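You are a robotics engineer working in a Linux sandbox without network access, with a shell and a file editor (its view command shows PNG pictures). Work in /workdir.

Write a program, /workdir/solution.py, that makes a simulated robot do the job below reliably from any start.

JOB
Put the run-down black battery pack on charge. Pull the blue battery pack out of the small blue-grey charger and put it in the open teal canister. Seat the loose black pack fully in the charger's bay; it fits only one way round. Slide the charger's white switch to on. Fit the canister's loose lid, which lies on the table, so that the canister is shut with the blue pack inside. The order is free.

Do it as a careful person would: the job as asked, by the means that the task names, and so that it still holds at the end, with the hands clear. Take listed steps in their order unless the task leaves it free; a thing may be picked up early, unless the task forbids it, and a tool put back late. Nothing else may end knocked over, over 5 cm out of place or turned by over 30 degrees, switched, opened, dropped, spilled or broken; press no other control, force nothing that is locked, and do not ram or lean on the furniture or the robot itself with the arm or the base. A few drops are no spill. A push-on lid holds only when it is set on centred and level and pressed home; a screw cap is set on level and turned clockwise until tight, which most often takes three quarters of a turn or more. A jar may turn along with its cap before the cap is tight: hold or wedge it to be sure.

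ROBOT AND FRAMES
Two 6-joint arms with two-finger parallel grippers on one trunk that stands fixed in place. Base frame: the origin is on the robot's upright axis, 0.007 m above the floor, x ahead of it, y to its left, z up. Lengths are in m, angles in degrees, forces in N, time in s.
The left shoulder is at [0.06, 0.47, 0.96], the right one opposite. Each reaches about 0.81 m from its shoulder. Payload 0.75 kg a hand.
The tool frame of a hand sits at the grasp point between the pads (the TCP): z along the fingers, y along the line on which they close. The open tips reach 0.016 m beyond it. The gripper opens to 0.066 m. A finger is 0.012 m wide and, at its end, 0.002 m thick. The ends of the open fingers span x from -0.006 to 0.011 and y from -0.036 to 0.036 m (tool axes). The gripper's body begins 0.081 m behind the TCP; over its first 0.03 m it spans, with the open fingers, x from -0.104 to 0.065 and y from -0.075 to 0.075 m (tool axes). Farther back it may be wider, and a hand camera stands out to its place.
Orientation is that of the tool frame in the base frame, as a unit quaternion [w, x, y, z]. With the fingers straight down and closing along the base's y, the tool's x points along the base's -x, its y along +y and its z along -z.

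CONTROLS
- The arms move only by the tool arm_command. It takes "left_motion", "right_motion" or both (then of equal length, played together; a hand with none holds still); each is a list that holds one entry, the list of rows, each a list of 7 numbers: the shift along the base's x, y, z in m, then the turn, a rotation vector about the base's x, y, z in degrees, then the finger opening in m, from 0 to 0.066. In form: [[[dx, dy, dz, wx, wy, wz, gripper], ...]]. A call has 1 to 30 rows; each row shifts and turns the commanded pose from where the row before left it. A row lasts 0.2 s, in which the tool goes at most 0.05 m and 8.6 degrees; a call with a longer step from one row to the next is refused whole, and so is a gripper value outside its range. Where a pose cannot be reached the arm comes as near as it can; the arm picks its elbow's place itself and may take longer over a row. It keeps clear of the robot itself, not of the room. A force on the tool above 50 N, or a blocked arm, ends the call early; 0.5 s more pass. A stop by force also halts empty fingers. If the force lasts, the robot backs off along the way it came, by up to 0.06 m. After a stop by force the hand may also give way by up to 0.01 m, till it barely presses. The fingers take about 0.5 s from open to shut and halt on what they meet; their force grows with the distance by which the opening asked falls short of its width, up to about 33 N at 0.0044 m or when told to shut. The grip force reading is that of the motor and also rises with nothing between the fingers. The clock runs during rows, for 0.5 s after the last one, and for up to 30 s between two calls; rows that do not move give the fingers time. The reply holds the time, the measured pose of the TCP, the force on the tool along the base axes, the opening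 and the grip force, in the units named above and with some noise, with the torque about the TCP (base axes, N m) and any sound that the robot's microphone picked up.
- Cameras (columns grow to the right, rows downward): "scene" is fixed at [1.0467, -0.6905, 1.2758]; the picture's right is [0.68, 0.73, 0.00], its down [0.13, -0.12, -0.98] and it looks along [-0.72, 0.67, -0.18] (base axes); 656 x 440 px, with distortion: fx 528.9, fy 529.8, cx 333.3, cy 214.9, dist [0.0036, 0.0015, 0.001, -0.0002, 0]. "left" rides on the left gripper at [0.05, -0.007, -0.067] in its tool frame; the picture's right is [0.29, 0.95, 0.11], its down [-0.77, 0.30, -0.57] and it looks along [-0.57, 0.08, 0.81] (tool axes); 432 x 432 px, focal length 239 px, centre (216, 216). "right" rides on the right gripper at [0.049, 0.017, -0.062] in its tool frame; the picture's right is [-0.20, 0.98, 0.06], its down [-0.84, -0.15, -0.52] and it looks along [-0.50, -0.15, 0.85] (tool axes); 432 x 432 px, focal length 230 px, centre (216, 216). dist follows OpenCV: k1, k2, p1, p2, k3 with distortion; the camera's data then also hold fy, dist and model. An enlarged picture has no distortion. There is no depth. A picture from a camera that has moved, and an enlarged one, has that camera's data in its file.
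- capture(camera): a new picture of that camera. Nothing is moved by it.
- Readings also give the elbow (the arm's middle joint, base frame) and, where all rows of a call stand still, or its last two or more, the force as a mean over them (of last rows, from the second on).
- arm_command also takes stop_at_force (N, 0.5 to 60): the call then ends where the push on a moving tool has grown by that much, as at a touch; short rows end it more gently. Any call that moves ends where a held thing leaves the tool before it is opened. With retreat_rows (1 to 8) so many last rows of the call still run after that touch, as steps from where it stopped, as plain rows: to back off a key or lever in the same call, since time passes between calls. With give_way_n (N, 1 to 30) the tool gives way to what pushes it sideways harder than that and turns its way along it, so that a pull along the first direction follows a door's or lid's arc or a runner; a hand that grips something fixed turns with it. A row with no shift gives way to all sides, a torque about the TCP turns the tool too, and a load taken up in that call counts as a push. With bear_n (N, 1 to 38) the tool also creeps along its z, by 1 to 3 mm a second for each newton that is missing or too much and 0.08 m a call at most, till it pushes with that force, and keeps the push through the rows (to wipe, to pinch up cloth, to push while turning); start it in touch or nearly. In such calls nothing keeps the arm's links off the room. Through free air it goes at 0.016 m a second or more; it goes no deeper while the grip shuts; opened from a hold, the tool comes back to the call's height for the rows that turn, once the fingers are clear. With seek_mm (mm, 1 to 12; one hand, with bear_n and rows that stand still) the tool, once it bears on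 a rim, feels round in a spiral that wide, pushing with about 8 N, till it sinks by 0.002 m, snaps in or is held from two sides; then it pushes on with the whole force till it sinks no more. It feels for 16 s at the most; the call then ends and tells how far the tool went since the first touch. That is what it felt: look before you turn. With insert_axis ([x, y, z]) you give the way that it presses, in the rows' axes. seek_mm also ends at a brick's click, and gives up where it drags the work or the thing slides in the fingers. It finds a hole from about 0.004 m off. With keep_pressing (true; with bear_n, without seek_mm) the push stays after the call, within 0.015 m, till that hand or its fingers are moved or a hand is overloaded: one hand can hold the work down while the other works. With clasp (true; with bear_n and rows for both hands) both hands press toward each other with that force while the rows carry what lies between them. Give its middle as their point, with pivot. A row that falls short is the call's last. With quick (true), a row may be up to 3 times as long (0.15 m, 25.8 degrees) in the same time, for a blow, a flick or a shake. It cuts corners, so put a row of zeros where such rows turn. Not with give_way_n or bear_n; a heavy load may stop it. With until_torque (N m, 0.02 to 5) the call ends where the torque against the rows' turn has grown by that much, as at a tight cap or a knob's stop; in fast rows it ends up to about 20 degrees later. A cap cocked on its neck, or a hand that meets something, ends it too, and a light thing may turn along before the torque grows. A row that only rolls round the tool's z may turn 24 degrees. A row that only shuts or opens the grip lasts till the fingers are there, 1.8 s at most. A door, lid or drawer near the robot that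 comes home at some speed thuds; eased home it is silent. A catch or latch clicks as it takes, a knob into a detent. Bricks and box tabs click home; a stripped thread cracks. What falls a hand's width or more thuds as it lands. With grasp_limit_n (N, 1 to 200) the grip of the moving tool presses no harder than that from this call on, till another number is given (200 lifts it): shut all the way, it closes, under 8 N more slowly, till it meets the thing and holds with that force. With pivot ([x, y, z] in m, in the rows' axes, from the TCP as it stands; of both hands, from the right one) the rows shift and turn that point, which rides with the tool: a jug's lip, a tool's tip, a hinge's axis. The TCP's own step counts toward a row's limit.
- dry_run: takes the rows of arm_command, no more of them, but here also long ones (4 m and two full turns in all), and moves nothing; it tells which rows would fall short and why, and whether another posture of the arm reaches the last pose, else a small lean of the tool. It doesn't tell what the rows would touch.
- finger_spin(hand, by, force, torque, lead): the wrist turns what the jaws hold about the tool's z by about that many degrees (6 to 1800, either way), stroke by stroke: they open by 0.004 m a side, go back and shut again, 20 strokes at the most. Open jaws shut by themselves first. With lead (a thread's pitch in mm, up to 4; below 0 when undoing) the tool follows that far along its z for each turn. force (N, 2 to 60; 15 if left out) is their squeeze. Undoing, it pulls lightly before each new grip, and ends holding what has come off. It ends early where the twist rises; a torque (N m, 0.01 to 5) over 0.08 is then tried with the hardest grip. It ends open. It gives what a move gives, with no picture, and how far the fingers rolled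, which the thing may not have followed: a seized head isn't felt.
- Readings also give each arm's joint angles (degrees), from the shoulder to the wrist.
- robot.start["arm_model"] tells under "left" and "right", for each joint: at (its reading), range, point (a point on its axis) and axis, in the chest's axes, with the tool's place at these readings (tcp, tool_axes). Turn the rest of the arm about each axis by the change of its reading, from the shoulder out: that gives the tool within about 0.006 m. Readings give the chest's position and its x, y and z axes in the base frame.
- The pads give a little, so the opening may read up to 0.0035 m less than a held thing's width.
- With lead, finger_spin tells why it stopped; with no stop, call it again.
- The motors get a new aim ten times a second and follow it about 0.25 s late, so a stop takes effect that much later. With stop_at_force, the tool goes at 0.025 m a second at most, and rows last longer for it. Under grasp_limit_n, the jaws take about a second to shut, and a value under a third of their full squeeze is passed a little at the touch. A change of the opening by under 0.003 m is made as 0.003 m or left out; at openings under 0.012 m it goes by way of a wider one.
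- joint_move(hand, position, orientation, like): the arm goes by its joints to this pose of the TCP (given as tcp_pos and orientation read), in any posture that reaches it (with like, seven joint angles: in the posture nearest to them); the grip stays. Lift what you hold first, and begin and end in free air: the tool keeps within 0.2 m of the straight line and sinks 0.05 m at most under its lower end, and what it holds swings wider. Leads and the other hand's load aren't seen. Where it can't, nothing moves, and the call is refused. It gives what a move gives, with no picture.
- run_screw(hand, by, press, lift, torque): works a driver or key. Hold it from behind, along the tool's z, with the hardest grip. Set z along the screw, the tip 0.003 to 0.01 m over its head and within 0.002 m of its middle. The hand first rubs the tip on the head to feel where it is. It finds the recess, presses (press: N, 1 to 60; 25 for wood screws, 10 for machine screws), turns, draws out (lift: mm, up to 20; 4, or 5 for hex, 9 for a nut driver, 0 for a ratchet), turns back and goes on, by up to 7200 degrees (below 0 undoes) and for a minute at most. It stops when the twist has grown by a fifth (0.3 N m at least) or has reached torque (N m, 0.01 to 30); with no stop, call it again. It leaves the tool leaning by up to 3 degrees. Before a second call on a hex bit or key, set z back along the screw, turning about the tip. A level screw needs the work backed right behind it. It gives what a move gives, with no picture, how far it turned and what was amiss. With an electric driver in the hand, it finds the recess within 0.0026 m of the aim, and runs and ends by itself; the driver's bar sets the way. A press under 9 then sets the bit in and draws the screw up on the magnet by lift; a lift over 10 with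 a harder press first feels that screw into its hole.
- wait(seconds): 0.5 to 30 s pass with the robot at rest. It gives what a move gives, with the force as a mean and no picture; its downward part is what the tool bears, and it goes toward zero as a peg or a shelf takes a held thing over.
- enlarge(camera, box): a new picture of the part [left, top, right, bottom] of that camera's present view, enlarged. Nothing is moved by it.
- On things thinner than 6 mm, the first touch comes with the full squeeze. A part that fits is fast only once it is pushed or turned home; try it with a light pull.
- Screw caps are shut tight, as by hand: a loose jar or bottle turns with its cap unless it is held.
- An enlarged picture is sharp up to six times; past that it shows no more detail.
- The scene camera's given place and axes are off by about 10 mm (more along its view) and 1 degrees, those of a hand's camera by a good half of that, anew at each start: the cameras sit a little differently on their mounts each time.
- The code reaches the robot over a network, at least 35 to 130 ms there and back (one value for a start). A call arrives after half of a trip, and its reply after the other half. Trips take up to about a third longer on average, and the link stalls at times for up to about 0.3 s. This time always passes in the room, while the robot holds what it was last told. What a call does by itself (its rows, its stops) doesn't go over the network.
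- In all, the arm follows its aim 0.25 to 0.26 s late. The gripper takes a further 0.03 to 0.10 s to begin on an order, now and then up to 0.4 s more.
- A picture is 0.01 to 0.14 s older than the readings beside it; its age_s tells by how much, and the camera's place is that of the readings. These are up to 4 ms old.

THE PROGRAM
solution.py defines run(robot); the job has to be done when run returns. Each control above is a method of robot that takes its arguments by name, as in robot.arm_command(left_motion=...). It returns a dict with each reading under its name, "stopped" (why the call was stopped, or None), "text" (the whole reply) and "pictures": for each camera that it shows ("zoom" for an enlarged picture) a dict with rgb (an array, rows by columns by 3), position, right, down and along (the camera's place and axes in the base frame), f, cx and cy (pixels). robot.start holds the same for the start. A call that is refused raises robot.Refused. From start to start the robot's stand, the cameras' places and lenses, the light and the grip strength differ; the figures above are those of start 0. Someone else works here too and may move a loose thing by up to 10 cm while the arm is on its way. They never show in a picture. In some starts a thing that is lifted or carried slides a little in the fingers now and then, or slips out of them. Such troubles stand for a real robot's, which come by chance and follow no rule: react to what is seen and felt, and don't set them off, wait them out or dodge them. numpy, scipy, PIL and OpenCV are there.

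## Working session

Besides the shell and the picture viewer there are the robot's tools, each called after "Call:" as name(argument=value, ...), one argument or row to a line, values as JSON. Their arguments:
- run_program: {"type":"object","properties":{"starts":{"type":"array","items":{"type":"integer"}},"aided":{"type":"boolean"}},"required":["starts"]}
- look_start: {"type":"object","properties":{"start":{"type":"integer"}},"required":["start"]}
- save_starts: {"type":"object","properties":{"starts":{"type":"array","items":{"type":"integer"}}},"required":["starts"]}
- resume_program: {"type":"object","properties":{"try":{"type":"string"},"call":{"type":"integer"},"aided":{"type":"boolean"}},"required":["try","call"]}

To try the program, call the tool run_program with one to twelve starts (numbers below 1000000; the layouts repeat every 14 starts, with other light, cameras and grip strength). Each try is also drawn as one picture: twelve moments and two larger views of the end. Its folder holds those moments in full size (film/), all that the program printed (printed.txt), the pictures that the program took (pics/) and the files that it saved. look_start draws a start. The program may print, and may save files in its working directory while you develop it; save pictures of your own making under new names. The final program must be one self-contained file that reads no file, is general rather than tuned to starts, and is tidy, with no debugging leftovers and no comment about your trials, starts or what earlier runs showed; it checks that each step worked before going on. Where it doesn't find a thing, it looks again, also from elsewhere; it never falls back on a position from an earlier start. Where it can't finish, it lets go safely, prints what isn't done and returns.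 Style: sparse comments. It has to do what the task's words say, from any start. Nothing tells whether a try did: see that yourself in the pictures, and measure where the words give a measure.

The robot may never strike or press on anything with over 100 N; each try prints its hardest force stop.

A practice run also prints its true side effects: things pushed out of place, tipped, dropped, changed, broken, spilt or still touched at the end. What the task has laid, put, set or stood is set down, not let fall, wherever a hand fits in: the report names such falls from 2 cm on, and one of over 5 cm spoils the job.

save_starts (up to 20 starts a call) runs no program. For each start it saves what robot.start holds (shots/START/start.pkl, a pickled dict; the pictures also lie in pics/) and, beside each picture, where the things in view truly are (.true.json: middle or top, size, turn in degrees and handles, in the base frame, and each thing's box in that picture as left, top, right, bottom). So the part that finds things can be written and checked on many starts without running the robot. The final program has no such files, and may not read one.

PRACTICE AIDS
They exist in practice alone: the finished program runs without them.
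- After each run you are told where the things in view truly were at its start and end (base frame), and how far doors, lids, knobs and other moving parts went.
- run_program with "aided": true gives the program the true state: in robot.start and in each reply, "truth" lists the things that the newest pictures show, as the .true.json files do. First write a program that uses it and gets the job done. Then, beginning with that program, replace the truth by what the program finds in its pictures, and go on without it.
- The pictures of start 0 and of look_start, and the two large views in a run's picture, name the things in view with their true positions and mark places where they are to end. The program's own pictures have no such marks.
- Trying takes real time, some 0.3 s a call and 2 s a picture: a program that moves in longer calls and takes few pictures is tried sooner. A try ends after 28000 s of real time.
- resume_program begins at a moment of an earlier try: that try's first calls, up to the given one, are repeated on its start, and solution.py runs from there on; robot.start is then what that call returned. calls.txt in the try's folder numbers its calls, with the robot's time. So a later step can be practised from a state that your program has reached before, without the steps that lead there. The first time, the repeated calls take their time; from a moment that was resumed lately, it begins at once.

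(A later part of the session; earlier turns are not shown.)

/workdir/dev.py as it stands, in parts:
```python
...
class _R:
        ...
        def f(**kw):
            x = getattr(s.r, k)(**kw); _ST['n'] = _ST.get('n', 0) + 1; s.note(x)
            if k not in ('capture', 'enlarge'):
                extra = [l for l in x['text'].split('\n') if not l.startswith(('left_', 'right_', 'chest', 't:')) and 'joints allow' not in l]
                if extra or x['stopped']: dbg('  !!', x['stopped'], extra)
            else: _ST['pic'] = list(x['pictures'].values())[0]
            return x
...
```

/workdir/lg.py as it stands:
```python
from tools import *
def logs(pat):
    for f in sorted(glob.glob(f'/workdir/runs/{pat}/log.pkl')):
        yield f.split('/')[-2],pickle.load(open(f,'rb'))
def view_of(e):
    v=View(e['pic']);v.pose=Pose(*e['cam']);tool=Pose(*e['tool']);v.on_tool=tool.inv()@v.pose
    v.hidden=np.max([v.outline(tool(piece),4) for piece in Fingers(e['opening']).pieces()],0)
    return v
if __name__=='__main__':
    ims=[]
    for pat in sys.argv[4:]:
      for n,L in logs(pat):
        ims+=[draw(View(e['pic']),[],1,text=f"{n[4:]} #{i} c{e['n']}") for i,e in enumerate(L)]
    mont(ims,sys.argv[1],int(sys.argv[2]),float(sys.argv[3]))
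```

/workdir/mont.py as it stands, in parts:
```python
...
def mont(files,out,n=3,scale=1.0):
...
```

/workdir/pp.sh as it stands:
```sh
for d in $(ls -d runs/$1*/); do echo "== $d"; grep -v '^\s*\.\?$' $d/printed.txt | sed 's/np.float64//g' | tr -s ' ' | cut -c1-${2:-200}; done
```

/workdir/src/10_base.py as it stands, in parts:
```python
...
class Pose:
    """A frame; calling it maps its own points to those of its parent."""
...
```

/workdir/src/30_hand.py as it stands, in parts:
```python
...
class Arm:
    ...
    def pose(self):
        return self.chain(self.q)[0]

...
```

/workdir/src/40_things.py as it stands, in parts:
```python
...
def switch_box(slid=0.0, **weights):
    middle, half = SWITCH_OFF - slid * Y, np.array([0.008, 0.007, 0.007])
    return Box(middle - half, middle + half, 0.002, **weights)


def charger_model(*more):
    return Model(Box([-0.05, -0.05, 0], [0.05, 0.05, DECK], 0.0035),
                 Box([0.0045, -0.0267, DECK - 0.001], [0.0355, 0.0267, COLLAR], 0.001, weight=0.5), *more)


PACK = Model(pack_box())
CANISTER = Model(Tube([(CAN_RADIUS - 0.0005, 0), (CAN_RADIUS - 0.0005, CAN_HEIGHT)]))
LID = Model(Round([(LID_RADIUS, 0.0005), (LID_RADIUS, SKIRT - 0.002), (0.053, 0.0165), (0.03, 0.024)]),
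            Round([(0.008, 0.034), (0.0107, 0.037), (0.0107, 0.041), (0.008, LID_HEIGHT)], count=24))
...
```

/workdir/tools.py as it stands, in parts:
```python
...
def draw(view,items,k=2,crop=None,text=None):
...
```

Call:
run_program(
  starts=[15,14],
  aided=true,
)

```text
start 15: the program crashed; ended at 74 s after 34 calls; force stops 1, the hardest at 50 N; side effects: spare battery is still touched; picture: runs/016_start15/film.png
truly, at the start (base frame, m): battery charger middle [0.59, -0.219, 0.911], turned -96.0 degrees; blue battery pack middle [0.61, -0.221, 0.941], turned -96.0 degrees; canister middle [0.468, -0.045, 0.96], turned -96.0 degrees; black battery pack middle [0.423, -0.259, 0.907], turned -95.0 degrees; charger bay top [0.61, -0.221, 0.926], turned -96.0 degrees; charger switch middle [0.56, -0.228, 0.929], slid to 0.0 (shut 0.0, open 0.014); wooden word sign middle [0.642, 0.509, 0.943], turned -109.0 degrees; battery charger cord middle [0.553, -0.43, 0.904]
truly, at the end (base frame, m): battery charger middle [0.585, -0.221, 0.911], turned -95.0 degrees; blue battery pack middle [0.415, -0.109, 1.154], turned -118.0 degrees; canister middle [0.468, -0.045, 0.96], turned -96.0 degrees; black battery pack middle [0.423, -0.259, 0.907], turned -95.0 degrees; charger bay top [0.605, -0.223, 0.926], turned -95.0 degrees; charger switch middle [0.556, -0.231, 0.929], slid to 0.0 (shut 0.0, open 0.014); lid middle [0.639, -0.028, 0.914], turned -87.0 degrees; wooden word sign middle [0.642, 0.509, 0.943], turned -109.0 degrees; battery charger cord middle [0.55, -0.432, 0.904]
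truly, parts that move: charger switch slides from 0 (shut) to 14 (open) mm: 0 at the start, 0 to 0 on the way, 0 at the end; pig spring turns from -25 (shut) to 25 (open) degrees: -0 at the start, -0 to -0 on the way, -0 at the end; yellow pig body turns from -22 (shut) to 22 (open) degrees: 0 at the start, 0 to 0 on the way, 0 at the end
                                                                                                                                                                                                                                                                                                                                                                                                                                                                                                                                                                                                                                                                                                                                                                                                                                                                                                                                                                                                                                                                                                                                                                                                                                                                                                                                                                                                                                                                                     .
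Traceback (most recent call last):
  File "solution.py", line 1255, in run
    try: _run(_R(robot))
         ~~~~^^^^^^^^^^^
  File "solution.py", line 1177, in run
    step()
    ~~~~^^
  File "solution.py", line 1247, in g
    try: return f(s, *a)
                ~^^^^^^^
  File "solution.py", line 1082, in stow_blue
    self.approach("canister", lambda: next(iter(self.way_in(self.bearing("canister") + 15 * side)), None), 0.015)
    ~~~~~~~~~~~~~^^^^^^^^^^^^^^^^^^^^^^^^^^^^^^^^^^^^^^^^^^^^^^^^^^^^^^^^^^^^^^^^^^^^^^^^^^^^^^^^^^^^^^^^^^^^^^^^
  File "solution.py", line 933, in approach
    self.travel(hover)
    ~~~~~~~~~~~^^^^^^^
  File "solution.py", line 955, in travel
    arm.follow(best[1])
    ~~~~~~~~~~^^^^^^^^^
  File "solution.py", line 597, in follow
    raise Trouble("the arm was stopped")
<run_path>.Trouble: the arm was stopped

start 14: the program crashed; ended at 43 s after 21 calls; force stops 1, the hardest at 50 N; side effects: spare battery is still touched; picture: runs/016_start14/film.png
truly, at the start (base frame, m): battery charger middle [0.597, 0.165, 0.912], turned -95.0 degrees; blue battery pack middle [0.617, 0.164, 0.941], turned -95.0 degrees; canister middle [0.471, 0.337, 0.96], turned -95.0 degrees; black battery pack middle [0.389, 0.108, 0.908], turned -112.0 degrees; charger bay top [0.617, 0.164, 0.927], turned -95.0 degrees; charger switch middle [0.568, 0.156, 0.93], slid to 0.0 (shut 0.0, open 0.014)
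truly, at the end (base frame, m): battery charger middle [0.595, 0.166, 0.912], turned -95.0 degrees; blue battery pack middle [0.615, 0.165, 0.941], turned -95.0 degrees; canister middle [0.471, 0.337, 0.96], turned -95.0 degrees; black battery pack middle [0.389, 0.108, 0.908], turned -112.0 degrees; charger bay top [0.615, 0.165, 0.927], turned -95.0 degrees; charger switch middle [0.566, 0.157, 0.93], slid to 0.0 (shut 0.0, open 0.014); pen pot middle [0.775, 0.274, 0.946], turned 83.0 degrees; lid middle [0.653, 0.352, 0.915], turned -110.0 degrees; succulent middle [0.734, -0.016, 0.948], turned 112.0 degrees; battery charger cord middle [0.565, -0.046, 0.905]; battery charger plug middle [0.619, -0.158, 0.933], turned -95.0 degrees
truly, parts that move: charger switch slides from 0 (shut) to 14 (open) mm: 0 at the start, 0 to 0 on the way, 0 at the end
                                                                                                                                                                                                                                                                                                                                                                                                                                                                                                                                                                                                                                                                                                                                                                                                                                                                                                                                                                                                                                                                                                                                                                                                                                                                                                                                                                                                                                                                                                                                                           .
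Traceback (most recent call last):
  File "solution.py", line 1255, in run
    try: _run(_R(robot))
         ~~~~^^^^^^^^^^^
  File "solution.py", line 1177, in run
    step()
    ~~~~^^
  File "solution.py", line 1247, in g
    try: return f(s, *a)
                ~^^^^^^^
  File "solution.py", line 1018, in pull_blue
    arm.bear(25)
    ~~~~~~~~^^^^
  File "solution.py", line 1237, in g
    try: return f(s, *a, **k)
                ~^^^^^^^^^^^^
  File "solution.py", line 629, in bear
    self.follow([self.q] * (int(abs(force - self.pressing) / 5) + 1), press=force)
    ~~~~~~~~~~~^^^^^^^^^^^^^^^^^^^^^^^^^^^^^^^^^^^^^^^^^^^^^^^^^^^^^^^^^^^^^^^^^^^
  File "solution.py", line 597, in follow
    raise Trouble("the arm was stopped")
<run_path>.Trouble: the arm was stopped
```

```bash
cd /workdir && ./pp.sh 016
```

```text
== runs/016_start14/
[10|3] look#0 charger : charg 0.91/2[3 2 3]
[10|4] look#1 canister,lid,black : charg 0.90/0[4 1 4] lid 0.97/1[ 3 -1 7] black 0.85/0[2 0 8]
[10|5] look#2 canister : charg 0.90/1[2 0 8] lid 0.97/0[ 2 -3 8] black 0.90/2[ 3 0 10]
[18|7] look#3 canister : charg 0.89/1[ 1 2 10] black 0.92/4[3 0 7]
[21|9] look#4 canister : charg 0.85/0[ 2 -1 5] black 0.94/6[3 0 5]
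[25|11] look#5 canister : charg 0.88/4[2 3 6] black 0.78/4[4 1 4] canis 0.97/0[ 4 -1 4]
[25|11] STEP pull_blue
[32|13] look#6 charger : charg 0.90/4[4 2 1]
[39|18] settle [ 1.2 0.1 -2.4] o59.8 z942.4 L35 F1 [20 1 29] yaw 0 tilt 0/0 @[597 165 912]
[40|19] grip 0.049 o49.0 z942.9 L35 F0 [20 1 29] yaw 0 tilt 0/0 @[597 165 912]
[41|20] touch_down -1.4 o49.0 z939.4 L35 F7 [20 1 29] yaw 0 tilt 0/0 @[597 165 912]
[43|21] !! stopped in row 7 (left hand): the force on the tool passed its limit at 50 N (the readings are from after the stop); the commanded pose is now the measured one ['stops so far: 1, the hardes
[43|21] bear 25 o49.0 z939.3 L35 F-3 [20 1 29] yaw 0 tilt 0/0 @[595 166 912]
[43|21] TROUBLE the arm was stopped
[43|21] cpu 7.5 pics 7
Traceback (most recent call last):
 File "solution.py", line 1255, in run
 try: _run(_R(robot))
 ~~~~^^^^^^^^^^^
 File "solution.py", line 1177, in run
 step()
 ~~~~^^
 File "solution.py", line 1247, in g
 try: return f(s, *a)
 ~^^^^^^^
 File "solution.py", line 1018, in pull_blue
 arm.bear(25)
 ~~~~~~~~^^^^
 File "solution.py", line 1237, in g
 try: return f(s, *a, **k)
 ~^^^^^^^^^^^^
 File "solution.py", line 629, in bear
 self.follow([self.q] * (int(abs(force - self.pressing) / 5) + 1), press=force)
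 ~~~~~~~~~~~^^^^^^^^^^^^^^^^^^^^^^^^^^^^^^^^^^^^^^^^^^^^^^^^^^^^^^^^^^^^^^^^^^^
 File "solution.py", line 597, in follow
 raise Trouble("the arm was stopped")
<run_path>.Trouble: the arm was stopped
== runs/016_start15/
[10|3] look#0 charger : charg 0.94/1[1 4 0]
[10|4] look#1 canister,lid,black : charg 0.94/0[1 4 1] canis 0.99/0[-5 0 3] lid 0.95/0[-6 5 3] black 0.95/0[ 2 -2 2]
[10|4] STEP pull_blue
[19|6] look#2 charger : charg 0.96/1[1 0 3]
[22|8] settle [-0.6 0.1 1.3] o59.0 z946.6 L35 F5 [20 0 30] yaw 0 tilt 0/0 @[ 590 -219 911]
[23|9] grip 0.049 o49.0 z943.9 L35 F5 [20 0 30] yaw 0 tilt 0/0 @[ 590 -219 911]
[24|10] touch_down -0.5 o49.1 z940.8 L35 F9 [20 0 30] yaw 0 tilt 0/0 @[ 590 -219 911]
[26|11] bear 25 o49.1 z940.7 L34 F31 [20 -1 30] yaw 0 tilt 0/0 @[ 586 -220 911]
[28|12] !! stopped in row 2 (right hand): the force on the tool passed its limit at 50 N (the readings are from after the stop); the commanded pose is now the measured one ['stops so far: 1, the harde
[28|12] grip 0 o42.1 z940.5 L34 F0 [20 0 30] yaw 0 tilt 0/0 @[ 585 -221 911]
[29|13] !! None ['stops so far: 1, the hardest at 50 N']
[30|14] !! None ['stops so far: 1, the hardest at 50 N']
[31|15] !! None ['heard: pop', 'stops so far: 1, the hardest at 50 N']
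[32|16] !! None ['stops so far: 1, the hardest at 50 N']
[32|16] bear 0 o42.1 z943.5 L30 F-1 [21 0 33] yaw -1 tilt 2/0 @[ 584 -222 911]
[34|17] !! None ['stops so far: 1, the hardest at 50 N']
[34|17] lift 0.02 o41.9 z972.9 L32 F-9 [25 2 61] yaw -2 tilt 4/0 @[ 585 -221 911]
[34|18] look#3 charger : HELD 0.88 d[-3.4 0.3 -4.6] r[-1.1 0.5 1. ] tilt 4/4
[34|18] STEP stow_blue
[40|19] !! None ['stops so far: 1, the hardest at 50 N']
[42|20] !! None ['stops so far: 1, the hardest at 50 N']
[42|20] settle [-1.2 0.5 -1.5] o41.9 z909.3 L33 F6 [ 17 -184 -52] yaw 10 tilt 3/0 @[468 -45 960]
[44|21] !! None ['stops so far: 1, the hardest at 50 N']
[44|21] touch_down 6.2 o41.9 z909.0 L34 F17 [ 19 -183 -52] yaw 10 tilt 4/0 @[468 -45 960]
[45|22] !! None ['stops so far: 1, the hardest at 50 N']
[45|22] grip 0.066 o65.3 z909.2 L35 F12 [ 20 -183 -53] yaw 10 tilt 0/0 @[468 -45 960]
[48|23] !! None ['stops so far: 1, the hardest at 50 N']
[48|23] lift 0.04 o66.1 z955.0 L36 F-8 [ 20 -183 -53] yaw 10 tilt 0/0 @[468 -45 960]
[55|24] !! None ['stops so far: 1, the hardest at 50 N']
[61|25] !! None ['stops so far: 1, the hardest at 50 N']
[63|26] !! None ['stops so far: 1, the hardest at 50 N']
[63|27] look#4 blue : blue 0.99/0[4 1 3] black 0.88/3[ 2 -2 1]
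[65|28] !! None ['stops so far: 1, the hardest at 50 N']
[66|29] !! None ['stops so far: 1, the hardest at 50 N']
[67|30] !! None ['stops so far: 1, the hardest at 50 N']
[67|30] settle [-0.8 0.8 0.4] o45.0 z930.3 L8 F6 [ 20 -183 -53] yaw 10 tilt 0/0 @[468 -45 960]
[68|31] !! None ['stops so far: 1, the hardest at 50 N']
[68|31] grip 0 o22.9 z930.2 L8 F2 [ 20 -183 -53] yaw 10 tilt 1/0 @[468 -45 960]
[70|32] !! None ['stops so far: 1, the hardest at 50 N']
[70|32] lift 0.015 o22.9 z942.8 L8 F-9 [ 21 -184 -40] yaw 10 tilt 0/0 @[468 -45 960]
[70|33] look#5 : HELD 0.98 d[-0.3 -0.2 0.1] r[-0.5 -0.7 -0. ] tilt 1/0
[74|34] !! None ['right hand out of reach, approached as far as the arm can: row 15 (row 15: the arm is stretched; short by 0.008 m and 1.0 degrees)', 'stops so far: 1, the hardest at 50 N']
[74|34] TROUBLE the arm was stopped
[74|34] cpu 7.2 pics 6
Traceback (most recent call last):
 File "solution.py", line 1255, in run
 try: _run(_R(robot))
 ~~~~^^^^^^^^^^^
 File "solution.py", line 1177, in run
 step()
 ~~~~^^
 File "solution.py", line 1247, in g
 try: return f(s, *a)
 ~^^^^^^^
 File "solution.py", line 1082, in stow_blue
 self.approach("canister", lambda: next(iter(self.way_in(self.bearing("canister") + 15 * side)), None), 0.015)
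 ~~~~~~~~~~~~~^^^^^^^^^^^^^^^^^^^^^^^^^^^^^^^^^^^^^^^^^^^^^^^^^^^^^^^^^^^^^^^^^^^^^^^^^^^^^^^^^^^^^^^^^^^^^^^^
 File "solution.py", line 933, in approach
 self.travel(hover)
 ~~~~~~~~~~~^^^^^^^
 File "solution.py", line 955, in travel
 arm.follow(best[1])
 ~~~~~~~~~~^^^^^^^^^
 File "solution.py", line 597, in follow
 raise Trouble("the arm was stopped")
<run_path>.Trouble: the arm was stopped
```

```bash
cd /workdir && tail -4 runs/016_start15/calls.txt | cut -c1-400; ls runs/016_start15; cat > sh.py <<'E'
# sh.py run idx,idx.. [k] [ncols] : pictures with the fits drawn
from lg import *
MOD={'charger':charger_model(switch_box()),'canister':CANISTER,'lid':LID,'blue':PACK,'black':PACK}
ims=[];k=float(sys.argv[1]);nc=int(sys.argv[2])
for arg in sys.argv[3:]:
    pat,idx=arg.split(':')
    for n,L in logs(pat):
        for i in (range(len(L)) if idx=='' else map(int,idx.split(','))):
            e=L[i];v=view_of(e)
            ims.append(draw(v,[(MOD[f[0]],v.pose@Pose(f[1],f[2])) for f in e['fits']],2,text=f"{n} #{i} t{e['t']:.0f}"))
mont(ims,'pics/a.png',nc,k/2)
E
python3 sh.py 1.4 3 016_start15:3,4,5
```

```text
31 68.0 s arm_command
32 69.6 s arm_command
33 69.7 s capture
34 73.7 s arm_command
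calls.txt
film
film.png
log.pkl
pics
printed.txt
solution.py
```

View /workdir/pics/a.png

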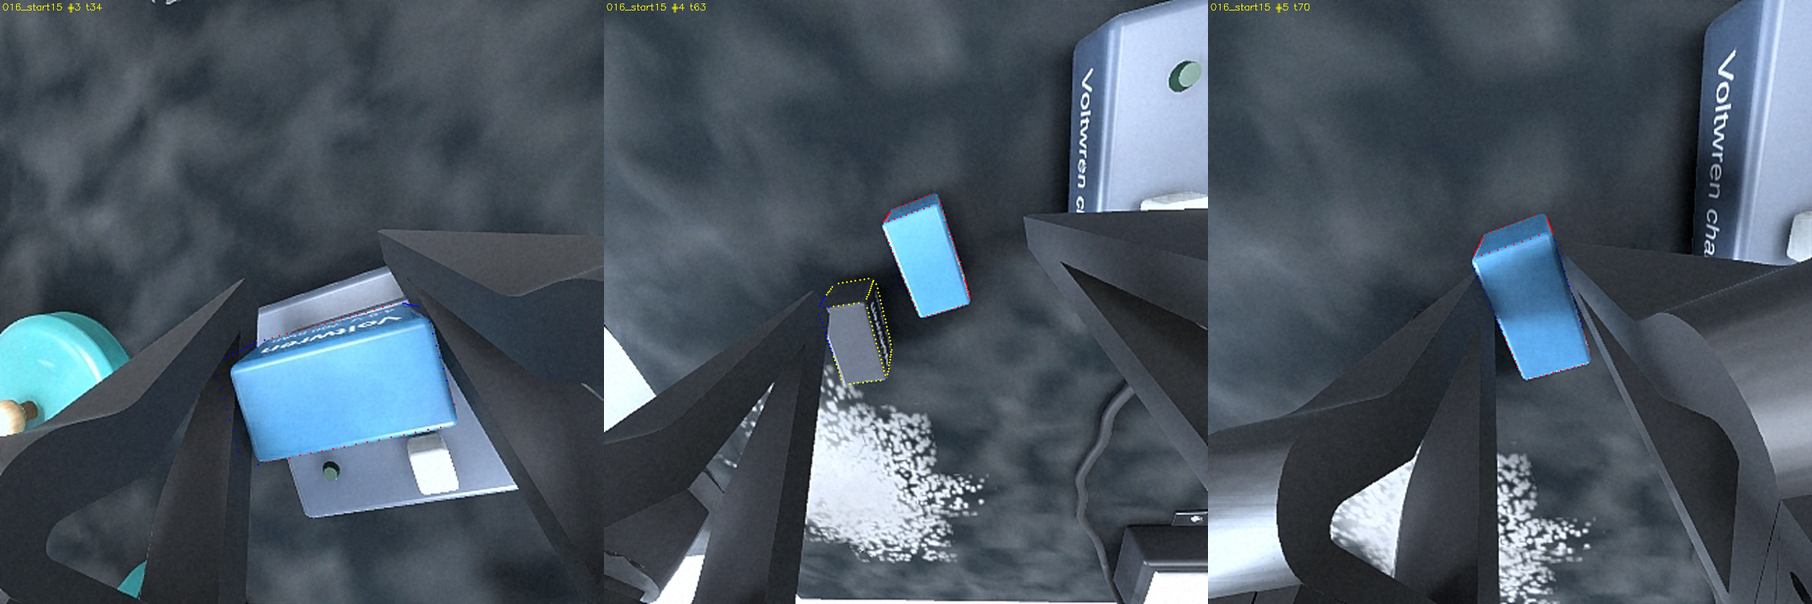

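```bash
cd /workdir && ls && wc -l src/*.py dev.py && cat b.sh pp.sh
```

```text
an1.py
b.sh
dev.py
kin.py
lg.py
lib0.py
lst.py
main.py
mont.py
obs.pkl
pics
pp.sh
runs
sh.py
shots
solution.py
src
start0
t1.py
t2.py
t3.py
t4.py
t5.py
t6.py
t7.py
t8.py
t9.py
tools.py
   81 src/10_base.py
  302 src/20_fit.py
  284 src/30_hand.py
   91 src/40_things.py
  199 src/50_bench.py
  220 src/60_job.py
   80 dev.py
 1257 total
cat src/*.py ${1:-/dev/null} dev.py > solution.py && python3 -c "import solution"
for d in $(ls -d runs/$1*/); do echo "== $d"; grep -v '^\s*\.\?$' $d/printed.txt | sed 's/np.float64//g' | tr -s ' ' | cut -c1-${2:-200}; done
```

```bash
cd /workdir && cat src/10_base.py src/20_fit.py
```

```text
"""Swaps the pack in the charger, switches the charger on and shuts the old pack in the canister."""
import copy
import itertools

import cv2
import numpy as np
from scipy.spatial.transform import Rotation

X, Y, Z = np.eye(3)
OPEN = 0.066
TIP = 0.016


class Trouble(Exception):
    """A step did not work."""


def unit(v):
    return v / (np.linalg.norm(v, axis=-1, keepdims=True) + 1e-12)


def turn(vector):
    return Rotation.from_rotvec(vector).as_matrix()


def about(axis, degrees):
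    return turn(np.radians(degrees) * np.asarray(axis))


def rotvec(R):
    return Rotation.from_matrix(R).as_rotvec()


def swing(a, b):
    """The smallest rotation that takes direction a to direction b."""
    axis = np.cross(a, b)
    return turn(unit(axis) * np.arctan2(np.linalg.norm(axis), a @ b))


def wrap(degrees, period=360):
    return (degrees + period / 2) % period - period / 2


def heading(v):
    return np.degrees(np.arctan2(v[1], v[0]))


def angle(a, b):
    return np.degrees(np.arccos(np.clip(unit(a) @ unit(b), -1, 1)))


class Pose:
    """A frame; calling it maps its own points to those of its parent."""

    def __init__(self, p=(0, 0, 0), R=np.eye(3)):
        self.p, self.R = np.array(p, float), np.array(R, float)

    def __call__(self, points):
        return np.asarray(points) @ self.R.T + self.p

    def __matmul__(self, other):
        return Pose(self(other.p), self.R @ other.R)

    def inv(self):
        return Pose(-self.R.T @ self.p, self.R.T)

    def shifted(self, d):
        return Pose(self.p + d, self.R)

    def turned(self, R, centre):
        return Pose(centre + R @ (self.p - centre), R @ self.R)

    @property
    def yaw(self):
        return heading(self.R[:, 1]) - 90

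    @property
    def tilt(self):
        return angle(self.R[:, 2], Z)


# ---------------------------------------------------------------- pictures and edge fitting

class View:
    """A picture with its pinhole camera."""

    def __init__(self, picture):
        rgb = np.ascontiguousarray(picture["rgb"], dtype=np.uint8)
        self.f, self.c = picture["f"], np.array([picture["cx"], picture["cy"]]) - 0.5
        if "dist" in picture:
            K = np.array([[self.f, 0, self.c[0]], [0, picture.get("fy", self.f), self.c[1]], [0, 0, 1]])
            flat = K.copy()
            flat[1, 1] = self.f
            rgb = cv2.undistort(rgb, K, np.array(picture["dist"], float), None, flat)
        axes = np.column_stack([picture[k] for k in ("right", "down", "along")])
        self.pose = Pose(picture["position"], Rotation.from_matrix(axes).as_matrix())
        self.rgb = rgb
        self.tone = cv2.GaussianBlur(np.sqrt(rgb.astype(np.float32) + 20) * 20, (0, 0), 0.7)
        self.hidden = np.zeros(rgb.shape[:2], np.uint8)

    def project(self, points):
        q = (np.asarray(points) - self.pose.p) @ self.pose.R
        return q[..., :2] / np.maximum(q[..., 2:], 1e-3) * self.f + self.c

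    def rays(self, uv):
        q = (np.asarray(uv, float) - self.c) / self.f
        return np.concatenate([q, np.ones_like(q[..., :1])], -1) @ self.pose.R.T

    def at_height(self, uv, z):
        d = self.rays(uv)
        return self.pose.p + d * (z - self.pose.p[2]) / np.minimum(d[..., 2:], -1e-3)

    def shows(self, uv, border=3):
        h, w = self.hidden.shape
        u, v = np.clip(uv[..., 0], -1, w).astype(int), np.clip(uv[..., 1], -1, h).astype(int)
        inside = (u >= border) & (u < w - border) & (v >= border) & (v < h - border)
        return inside & (self.hidden[np.clip(v, 0, h - 1), np.clip(u, 0, w - 1)] == 0)

    def outline(self, points, margin=0):
        mask = np.zeros_like(self.hidden)
        hull = cv2.convexHull(np.clip(self.project(points), -9000, 9000).round().astype(np.int32))
        cv2.fillConvexPoly(mask, hull, 1)
        if margin:
            cv2.polylines(mask, [hull], True, 1, 2 * margin)
        return mask


def sample(image, uv):
    flat = uv.reshape(-1, 2).astype(np.float32)
    grid = np.zeros((-(-len(flat) // 512) * 512, 2), np.float32)
    grid[:len(flat)] = np.clip(flat, -9000, 9000)
    out = cv2.remap(image, grid.reshape(-1, 512, 2), None, cv2.INTER_LINEAR, borderMode=cv2.BORDER_REPLICATE)
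    return out.reshape(len(grid), -1)[:len(flat)].reshape(uv.shape[:-1] + image.shape[2:])


def edge_rows(points, tangents, weight):
    """Edges are rows of point, tangent and weight."""
    return np.column_stack([points, np.broadcast_to(tangents, points.shape), np.broadcast_to(weight, len(points))])


def line(a, b, n):
    return a + np.outer((np.arange(n) + 0.5) / n, np.subtract(b, a))


def outside(excess):
    """Signed distance to a shape from how far points lie beyond each of its extents."""
    return np.linalg.norm(np.maximum(excess, 0), axis=1) + np.minimum(excess.max(1), 0)


class Box:
    """A box with rounded edges."""

    def __init__(self, low, high, radius, weight=1.0, crease=0.3, foot=0.5):
        self.mid, self.half = np.add(low, high) / 2, np.subtract(high, low) / 2
        self.radius, self.weight, self.crease, self.foot = radius, weight, crease, foot

    def corners(self):
        return self.mid + self.half * np.array(list(itertools.product((-1, 1), repeat=3)))

    def skin(self):
        grid = np.array(list(itertools.product(*(np.linspace(-1, 1, int(h / 0.006) + 2) for h in self.half))))
        return self.mid + self.half * grid[np.abs(grid).max(1) == 1]

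    def gap(self, points):
        return outside(np.abs(points - self.mid) - self.half)

    def edges(self, eye):
        rows, core, axes = [], self.half - self.radius, np.eye(3)
        for k, si, sj in itertools.product(range(3), (-1, 1), (-1, 1)):
            i, j = (k + 1) % 3, (k + 2) % 3
            ni, nj = si * axes[i], sj * axes[j]
            centre = self.mid + ni * core[i] + nj * core[j]
            reach = np.linalg.norm(eye - centre)
            facing = sorted(((eye - centre) @ n - self.radius) / reach for n in (ni, nj))
            if facing[1] <= 0 or 0 < facing[0] < 0.12:
                continue
            if facing[0] > 0:
                out, weight = unit(ni + nj), self.crease
            else:
                out = unit(np.cross(axes[k], eye - centre))
                out, weight = out * np.sign(out @ (ni + nj)), self.foot if (ni + nj)[2] < 0 else 1.0
            span = axes[k] * (core[k] - 0.0005)
            count = int(np.clip(core[k] / 0.0012, 4, 24))
            rows.append(edge_rows(line(centre - span, centre + span, count) + out * self.radius,
                                  axes[k], weight * self.weight))
        return np.vstack(rows) if rows else np.zeros((0, 7))

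    def hides(self, eye, points):
        d = points - eye + 1e-9
        half = self.half + 0.0004
        a, b = (self.mid - half - eye) / d, (self.mid + half - eye) / d
        enter, leave = np.minimum(a, b).max(1), np.maximum(a, b).min(1)
        return (enter < leave) & (enter < 0.985)


class Round:
    """An upright convex solid of revolution, given as (radius, height) pairs and seen from above."""

    def __init__(self, profile, weight=1.0, count=72):
        self.r, self.z = np.array(profile).T
        phi = np.linspace(0, 2 * np.pi, count, endpoint=False)
        self.out, self.weight = np.column_stack([np.cos(phi), np.sin(phi), 0 * phi]), weight

    def ring(self, r, z):
        return self.out * np.reshape(r, (-1, 1)) + Z * np.reshape(z, (-1, 1))

    def corners(self):
        return np.vstack([self.ring(r, z) for r, z in zip(self.r, self.z)])

    skin = corners

    def gap(self, points):
        away = np.linalg.norm(points[:, :2], axis=1)
        return outside(np.column_stack([away - self.r.max(), points[:, 2] - self.z[-1]]))

    def edges(self, eye):
        k = np.argmax(np.arctan2(self.r - (self.out @ eye)[:, None], eye[2] - self.z), 1)
        return edge_rows(self.ring(self.r[k], self.z[k]), np.cross(Z, self.out), self.weight)

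    def hides(self, eye, points):
        t = (self.z[:, None] - eye[2]) / (points[:, 2] - eye[2] + 1e-9)
        crossing = eye[:2] + t[..., None] * (points - eye)[:, :2]
        return ((t > 0) & (t < 0.985) & (np.linalg.norm(crossing, axis=2) < self.r[:, None] + 0.001)).any(0)


class Tube(Round):
    """An open cylinder: its rim, and the foot and flanks where they show."""

    def gap(self, points):
        away = np.linalg.norm(points[:, :2], axis=1)
        return outside(np.column_stack([np.abs(away - self.r[-1]) - 0.001, points[:, 2] - self.z[-1]]))

    def edges(self, eye):
        r, height, away = self.r[-1], self.z[-1], np.linalg.norm(eye[:2])
        tangents = np.cross(Z, self.out)
        rows = [edge_rows(self.ring(r, height), tangents, 1.0),
                edge_rows(self.ring(r, 0.002), tangents, 1.0)[self.out @ eye > r + 0.01]]
        if away > r + 0.02:
            for side in (-1, 1):
                foot = about(Z, heading(eye) + side * np.degrees(np.arccos(r / away))) @ X * r
                rows.append(edge_rows(line(foot + 0.005 * Z, foot + 0.85 * height * Z, 20), Z, 1.0))
        return np.vstack(rows)


class Model:
    """A rigid thing made of parts that hide each other."""

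    def __init__(self, *parts):
        self.parts = parts

    def corners(self):
        return np.vstack([part.corners() for part in self.parts])

    def skin(self):
        return np.vstack([part.skin() for part in self.parts])

    def gap(self, points):
        return min(part.gap(points).min() for part in self.parts)

    def edges(self, eye):
        rows = []
        for part in self.parts:
            e = part.edges(eye)
            for other in self.parts:
                if other is not part and len(e):
                    e = e[~other.hides(eye, e[:, :3])]
            rows.append(e[e[:, 6] > 0])
        return np.vstack(rows)


def match_edges(view, model, pose, reach):
    """For each visible model edge point: its place, its normal in the picture, the offset to the seen edge, weights."""
    e = model.edges(pose.inv()(view.pose.p))
    e = e[view.shows(view.project(pose(e[:, :3])))]
    if not len(e):
        return np.zeros((0, 3)), np.zeros((0, 2)), np.zeros(0), np.zeros(0), np.zeros(0)
    points = pose(e[:, :3])
    uv = view.project(points)
    along = unit(view.project(pose(e[:, :3] + 1e-4 * e[:, 3:6])) - uv)
    normal = along[:, ::-1] * [1, -1]
    steps = np.arange(-reach - 1, reach + 1.01, 0.5)
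    grid = uv[:, None] + steps[:, None] * normal[:, None]
    profile = np.mean([sample(view.tone, grid + k * along[:, None]) for k in (-2, -1, 0, 1, 2)], 0)
    slope = np.linalg.norm(profile[:, 2:] - profile[:, :-2], axis=2)
    left, mid, right = slope[:, :-2], slope[:, 1:-1], slope[:, 2:]
    steps = steps[2:-2]
    peaks = np.where((mid >= left) & (mid > right), mid, 0)
    best = np.arange(len(e)), np.argmax(np.sqrt(peaks) * np.exp(-0.7 * (steps / reach) ** 2), 1)
    bend = np.minimum(left[best] - 2 * mid[best] + right[best], -1e-6)
    offset = steps[best[1]] + np.clip(0.25 * (left[best] - right[best]) / bend, -0.25, 0.25)
    return points, normal, offset, e[:, 6], np.clip((peaks[best] - 1.5) / 5, 0, 1)


def fit(views, model, start, slack, first=None, reaches=(6, 4, 3, 2, 2, 1.5)):
    """Moves the model onto the pictures' edges.

    slack: how far the start may be off, in m along and in degrees about the base axes.
    The result carries `score`, the share of the visible edges that were found, their `count`,
    and the covariance `spread`.
    """
    views = views if isinstance(views, list) else [views]
    prior = np.diag(1 / np.r_[slack[:3], np.radians(slack[3:])] ** 2)
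    pose = first or start
    for reach in reaches:
        rows = []
        for view in views:
            points, normal, offset, weight, strength = match_edges(view, model, pose, reach)
            q = (points - view.pose.p) @ view.pose.R
            inward = -(normal * q[:, :2]).sum(1) / q[:, 2]
            g = (np.column_stack([normal, inward]) * view.f / q[:, 2:]) @ view.pose.R.T
            rows.append(np.column_stack([g, np.cross(points - pose.p, g), offset, weight * strength]))
        rows = np.vstack(rows)
        J, offset, weight = rows[:, :6], rows[:, 6], rows[:, 7]
        drift = np.r_[pose.p - start.p, rotvec(pose.R @ start.R.T)]
        step = np.zeros(6)
        for scale in reach * np.array([1, 0.6, 0.4, 0.3, 0.3]):
            w = weight / (1 + ((offset - J @ step) / scale) ** 2) ** 2 / reach ** 2
            spread = np.linalg.inv(J.T @ (J * w[:, None]) + prior)
            step = spread @ (J.T @ (w * offset) - prior @ drift)
        pose = Pose(pose.p + step[:3], turn(step[3:]) @ pose.R)
    found = total = 0
    for view in views:
        _, _, offset, weight, strength = match_edges(view, model, pose, 2.5)
        found += (weight * strength * np.exp(-0.5 * offset ** 2)).sum()
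        total += weight.sum()
    pose.score, pose.count, pose.spread = found / max(total, 1), total, spread
    return pose


def polish(views, model, start, slack, first=None, tries=12, enough=0.88):
    """The best of several fits, each begun a little off the best so far."""
    best, rng = fit(views, model, start, slack, first), np.random.default_rng(0)
    middle = model.corners().mean(0)
    for _ in range(tries):
        if best.score > enough:
            break
        off = rng.normal(size=6) * np.minimum(slack, [0.002, 0.002, 0.004, 3, 3, 2])
        first = best.turned(turn(np.radians(off[3:])), best(middle)).shifted(off[:3])
        best = max(best, fit(views, model, start, slack, first), key=lambda f: f.score)
    return best


def edge_field(tone):
    """Saturated edge strength as a vector at twice the gradient's angle."""
    dx, dy = (cv2.Sobel(tone, cv2.CV_32F, *order) / 8 for order in ((1, 0), (0, 1)))
    energy = (dx * dx + dy * dy).sum(2)
    return np.dstack([(dx * dx - dy * dy).sum(2), 2 * (dx * dy).sum(2)]) / (energy + 60)[..., None]


def search(view, model, centre, level, radius, yaws, keep=3):
    """Likely level poses of a model round `centre`, from a template of its edges `level` above its origin."""
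    z = centre[2] + level
    height = view.pose.p[2] - z
    if height < 0.02:
        return []
    cell = max(1.5 * np.linalg.norm(view.pose.p - [centre[0], centre[1], z]) / view.f, radius / 170)
    templates = []
    for yaw in yaws:
        pose = Pose(centre, about(Z, yaw))
        e = model.edges(pose.inv()(view.pose.p))
        e = e[np.abs(e[:, 2] - level) < max(0.009, 2 * cell * height / radius)]
        a, b = (view.at_height(view.project(pose(e[:, :3] + k * e[:, 3:6])), z) for k in (0, 1e-4))
        templates.append(((a - centre)[:, :2] / cell, 2 * np.arctan2((a - b)[:, 0], (b - a)[:, 1]), e[:, 6]))
    arm = int(min(max(np.abs(t[0]).max(initial=1) for t in templates), 250)) + 2
    reach = int(radius / cell) + 1
    axis = np.arange(-arm - reach, arm + reach + 1) * cell
    gx, gy = np.meshgrid(axis + centre[0], axis + centre[1])
    uv = view.project(np.dstack([gx, gy, np.full_like(gx, z)]))
    field = edge_field(sample(view.tone, uv)) * view.shows(uv)[..., None]
    scores = []
    for spots, phase, weight in templates:
        kernel = np.zeros((2 * arm + 1, 2 * arm + 1, 2), np.float32)
        u, v = np.clip(spots.round().astype(int) + arm, 0, 2 * arm).T
        np.add.at(kernel, (v, u), np.column_stack([np.cos(phase), np.sin(phase)]) * weight[:, None])
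        scores.append(cv2.matchTemplate(field.astype(np.float32), kernel, cv2.TM_CCORR) / max(weight.sum(), 1))
    best, which, found = np.max(scores, 0), np.argmax(scores, 0), []
    while len(found) < keep and best.max() > 0.12:
        v, u = np.unravel_index(best.argmax(), best.shape)
        found.append(Pose(centre + np.array([u - reach, v - reach, 0]) * cell, about(Z, yaws[which[v, u]])))
        cv2.circle(best, (int(u), int(v)), int(np.clip(radius / 6, 0.003, 0.012) / cell) + 1, 0, -1)
    return found
```

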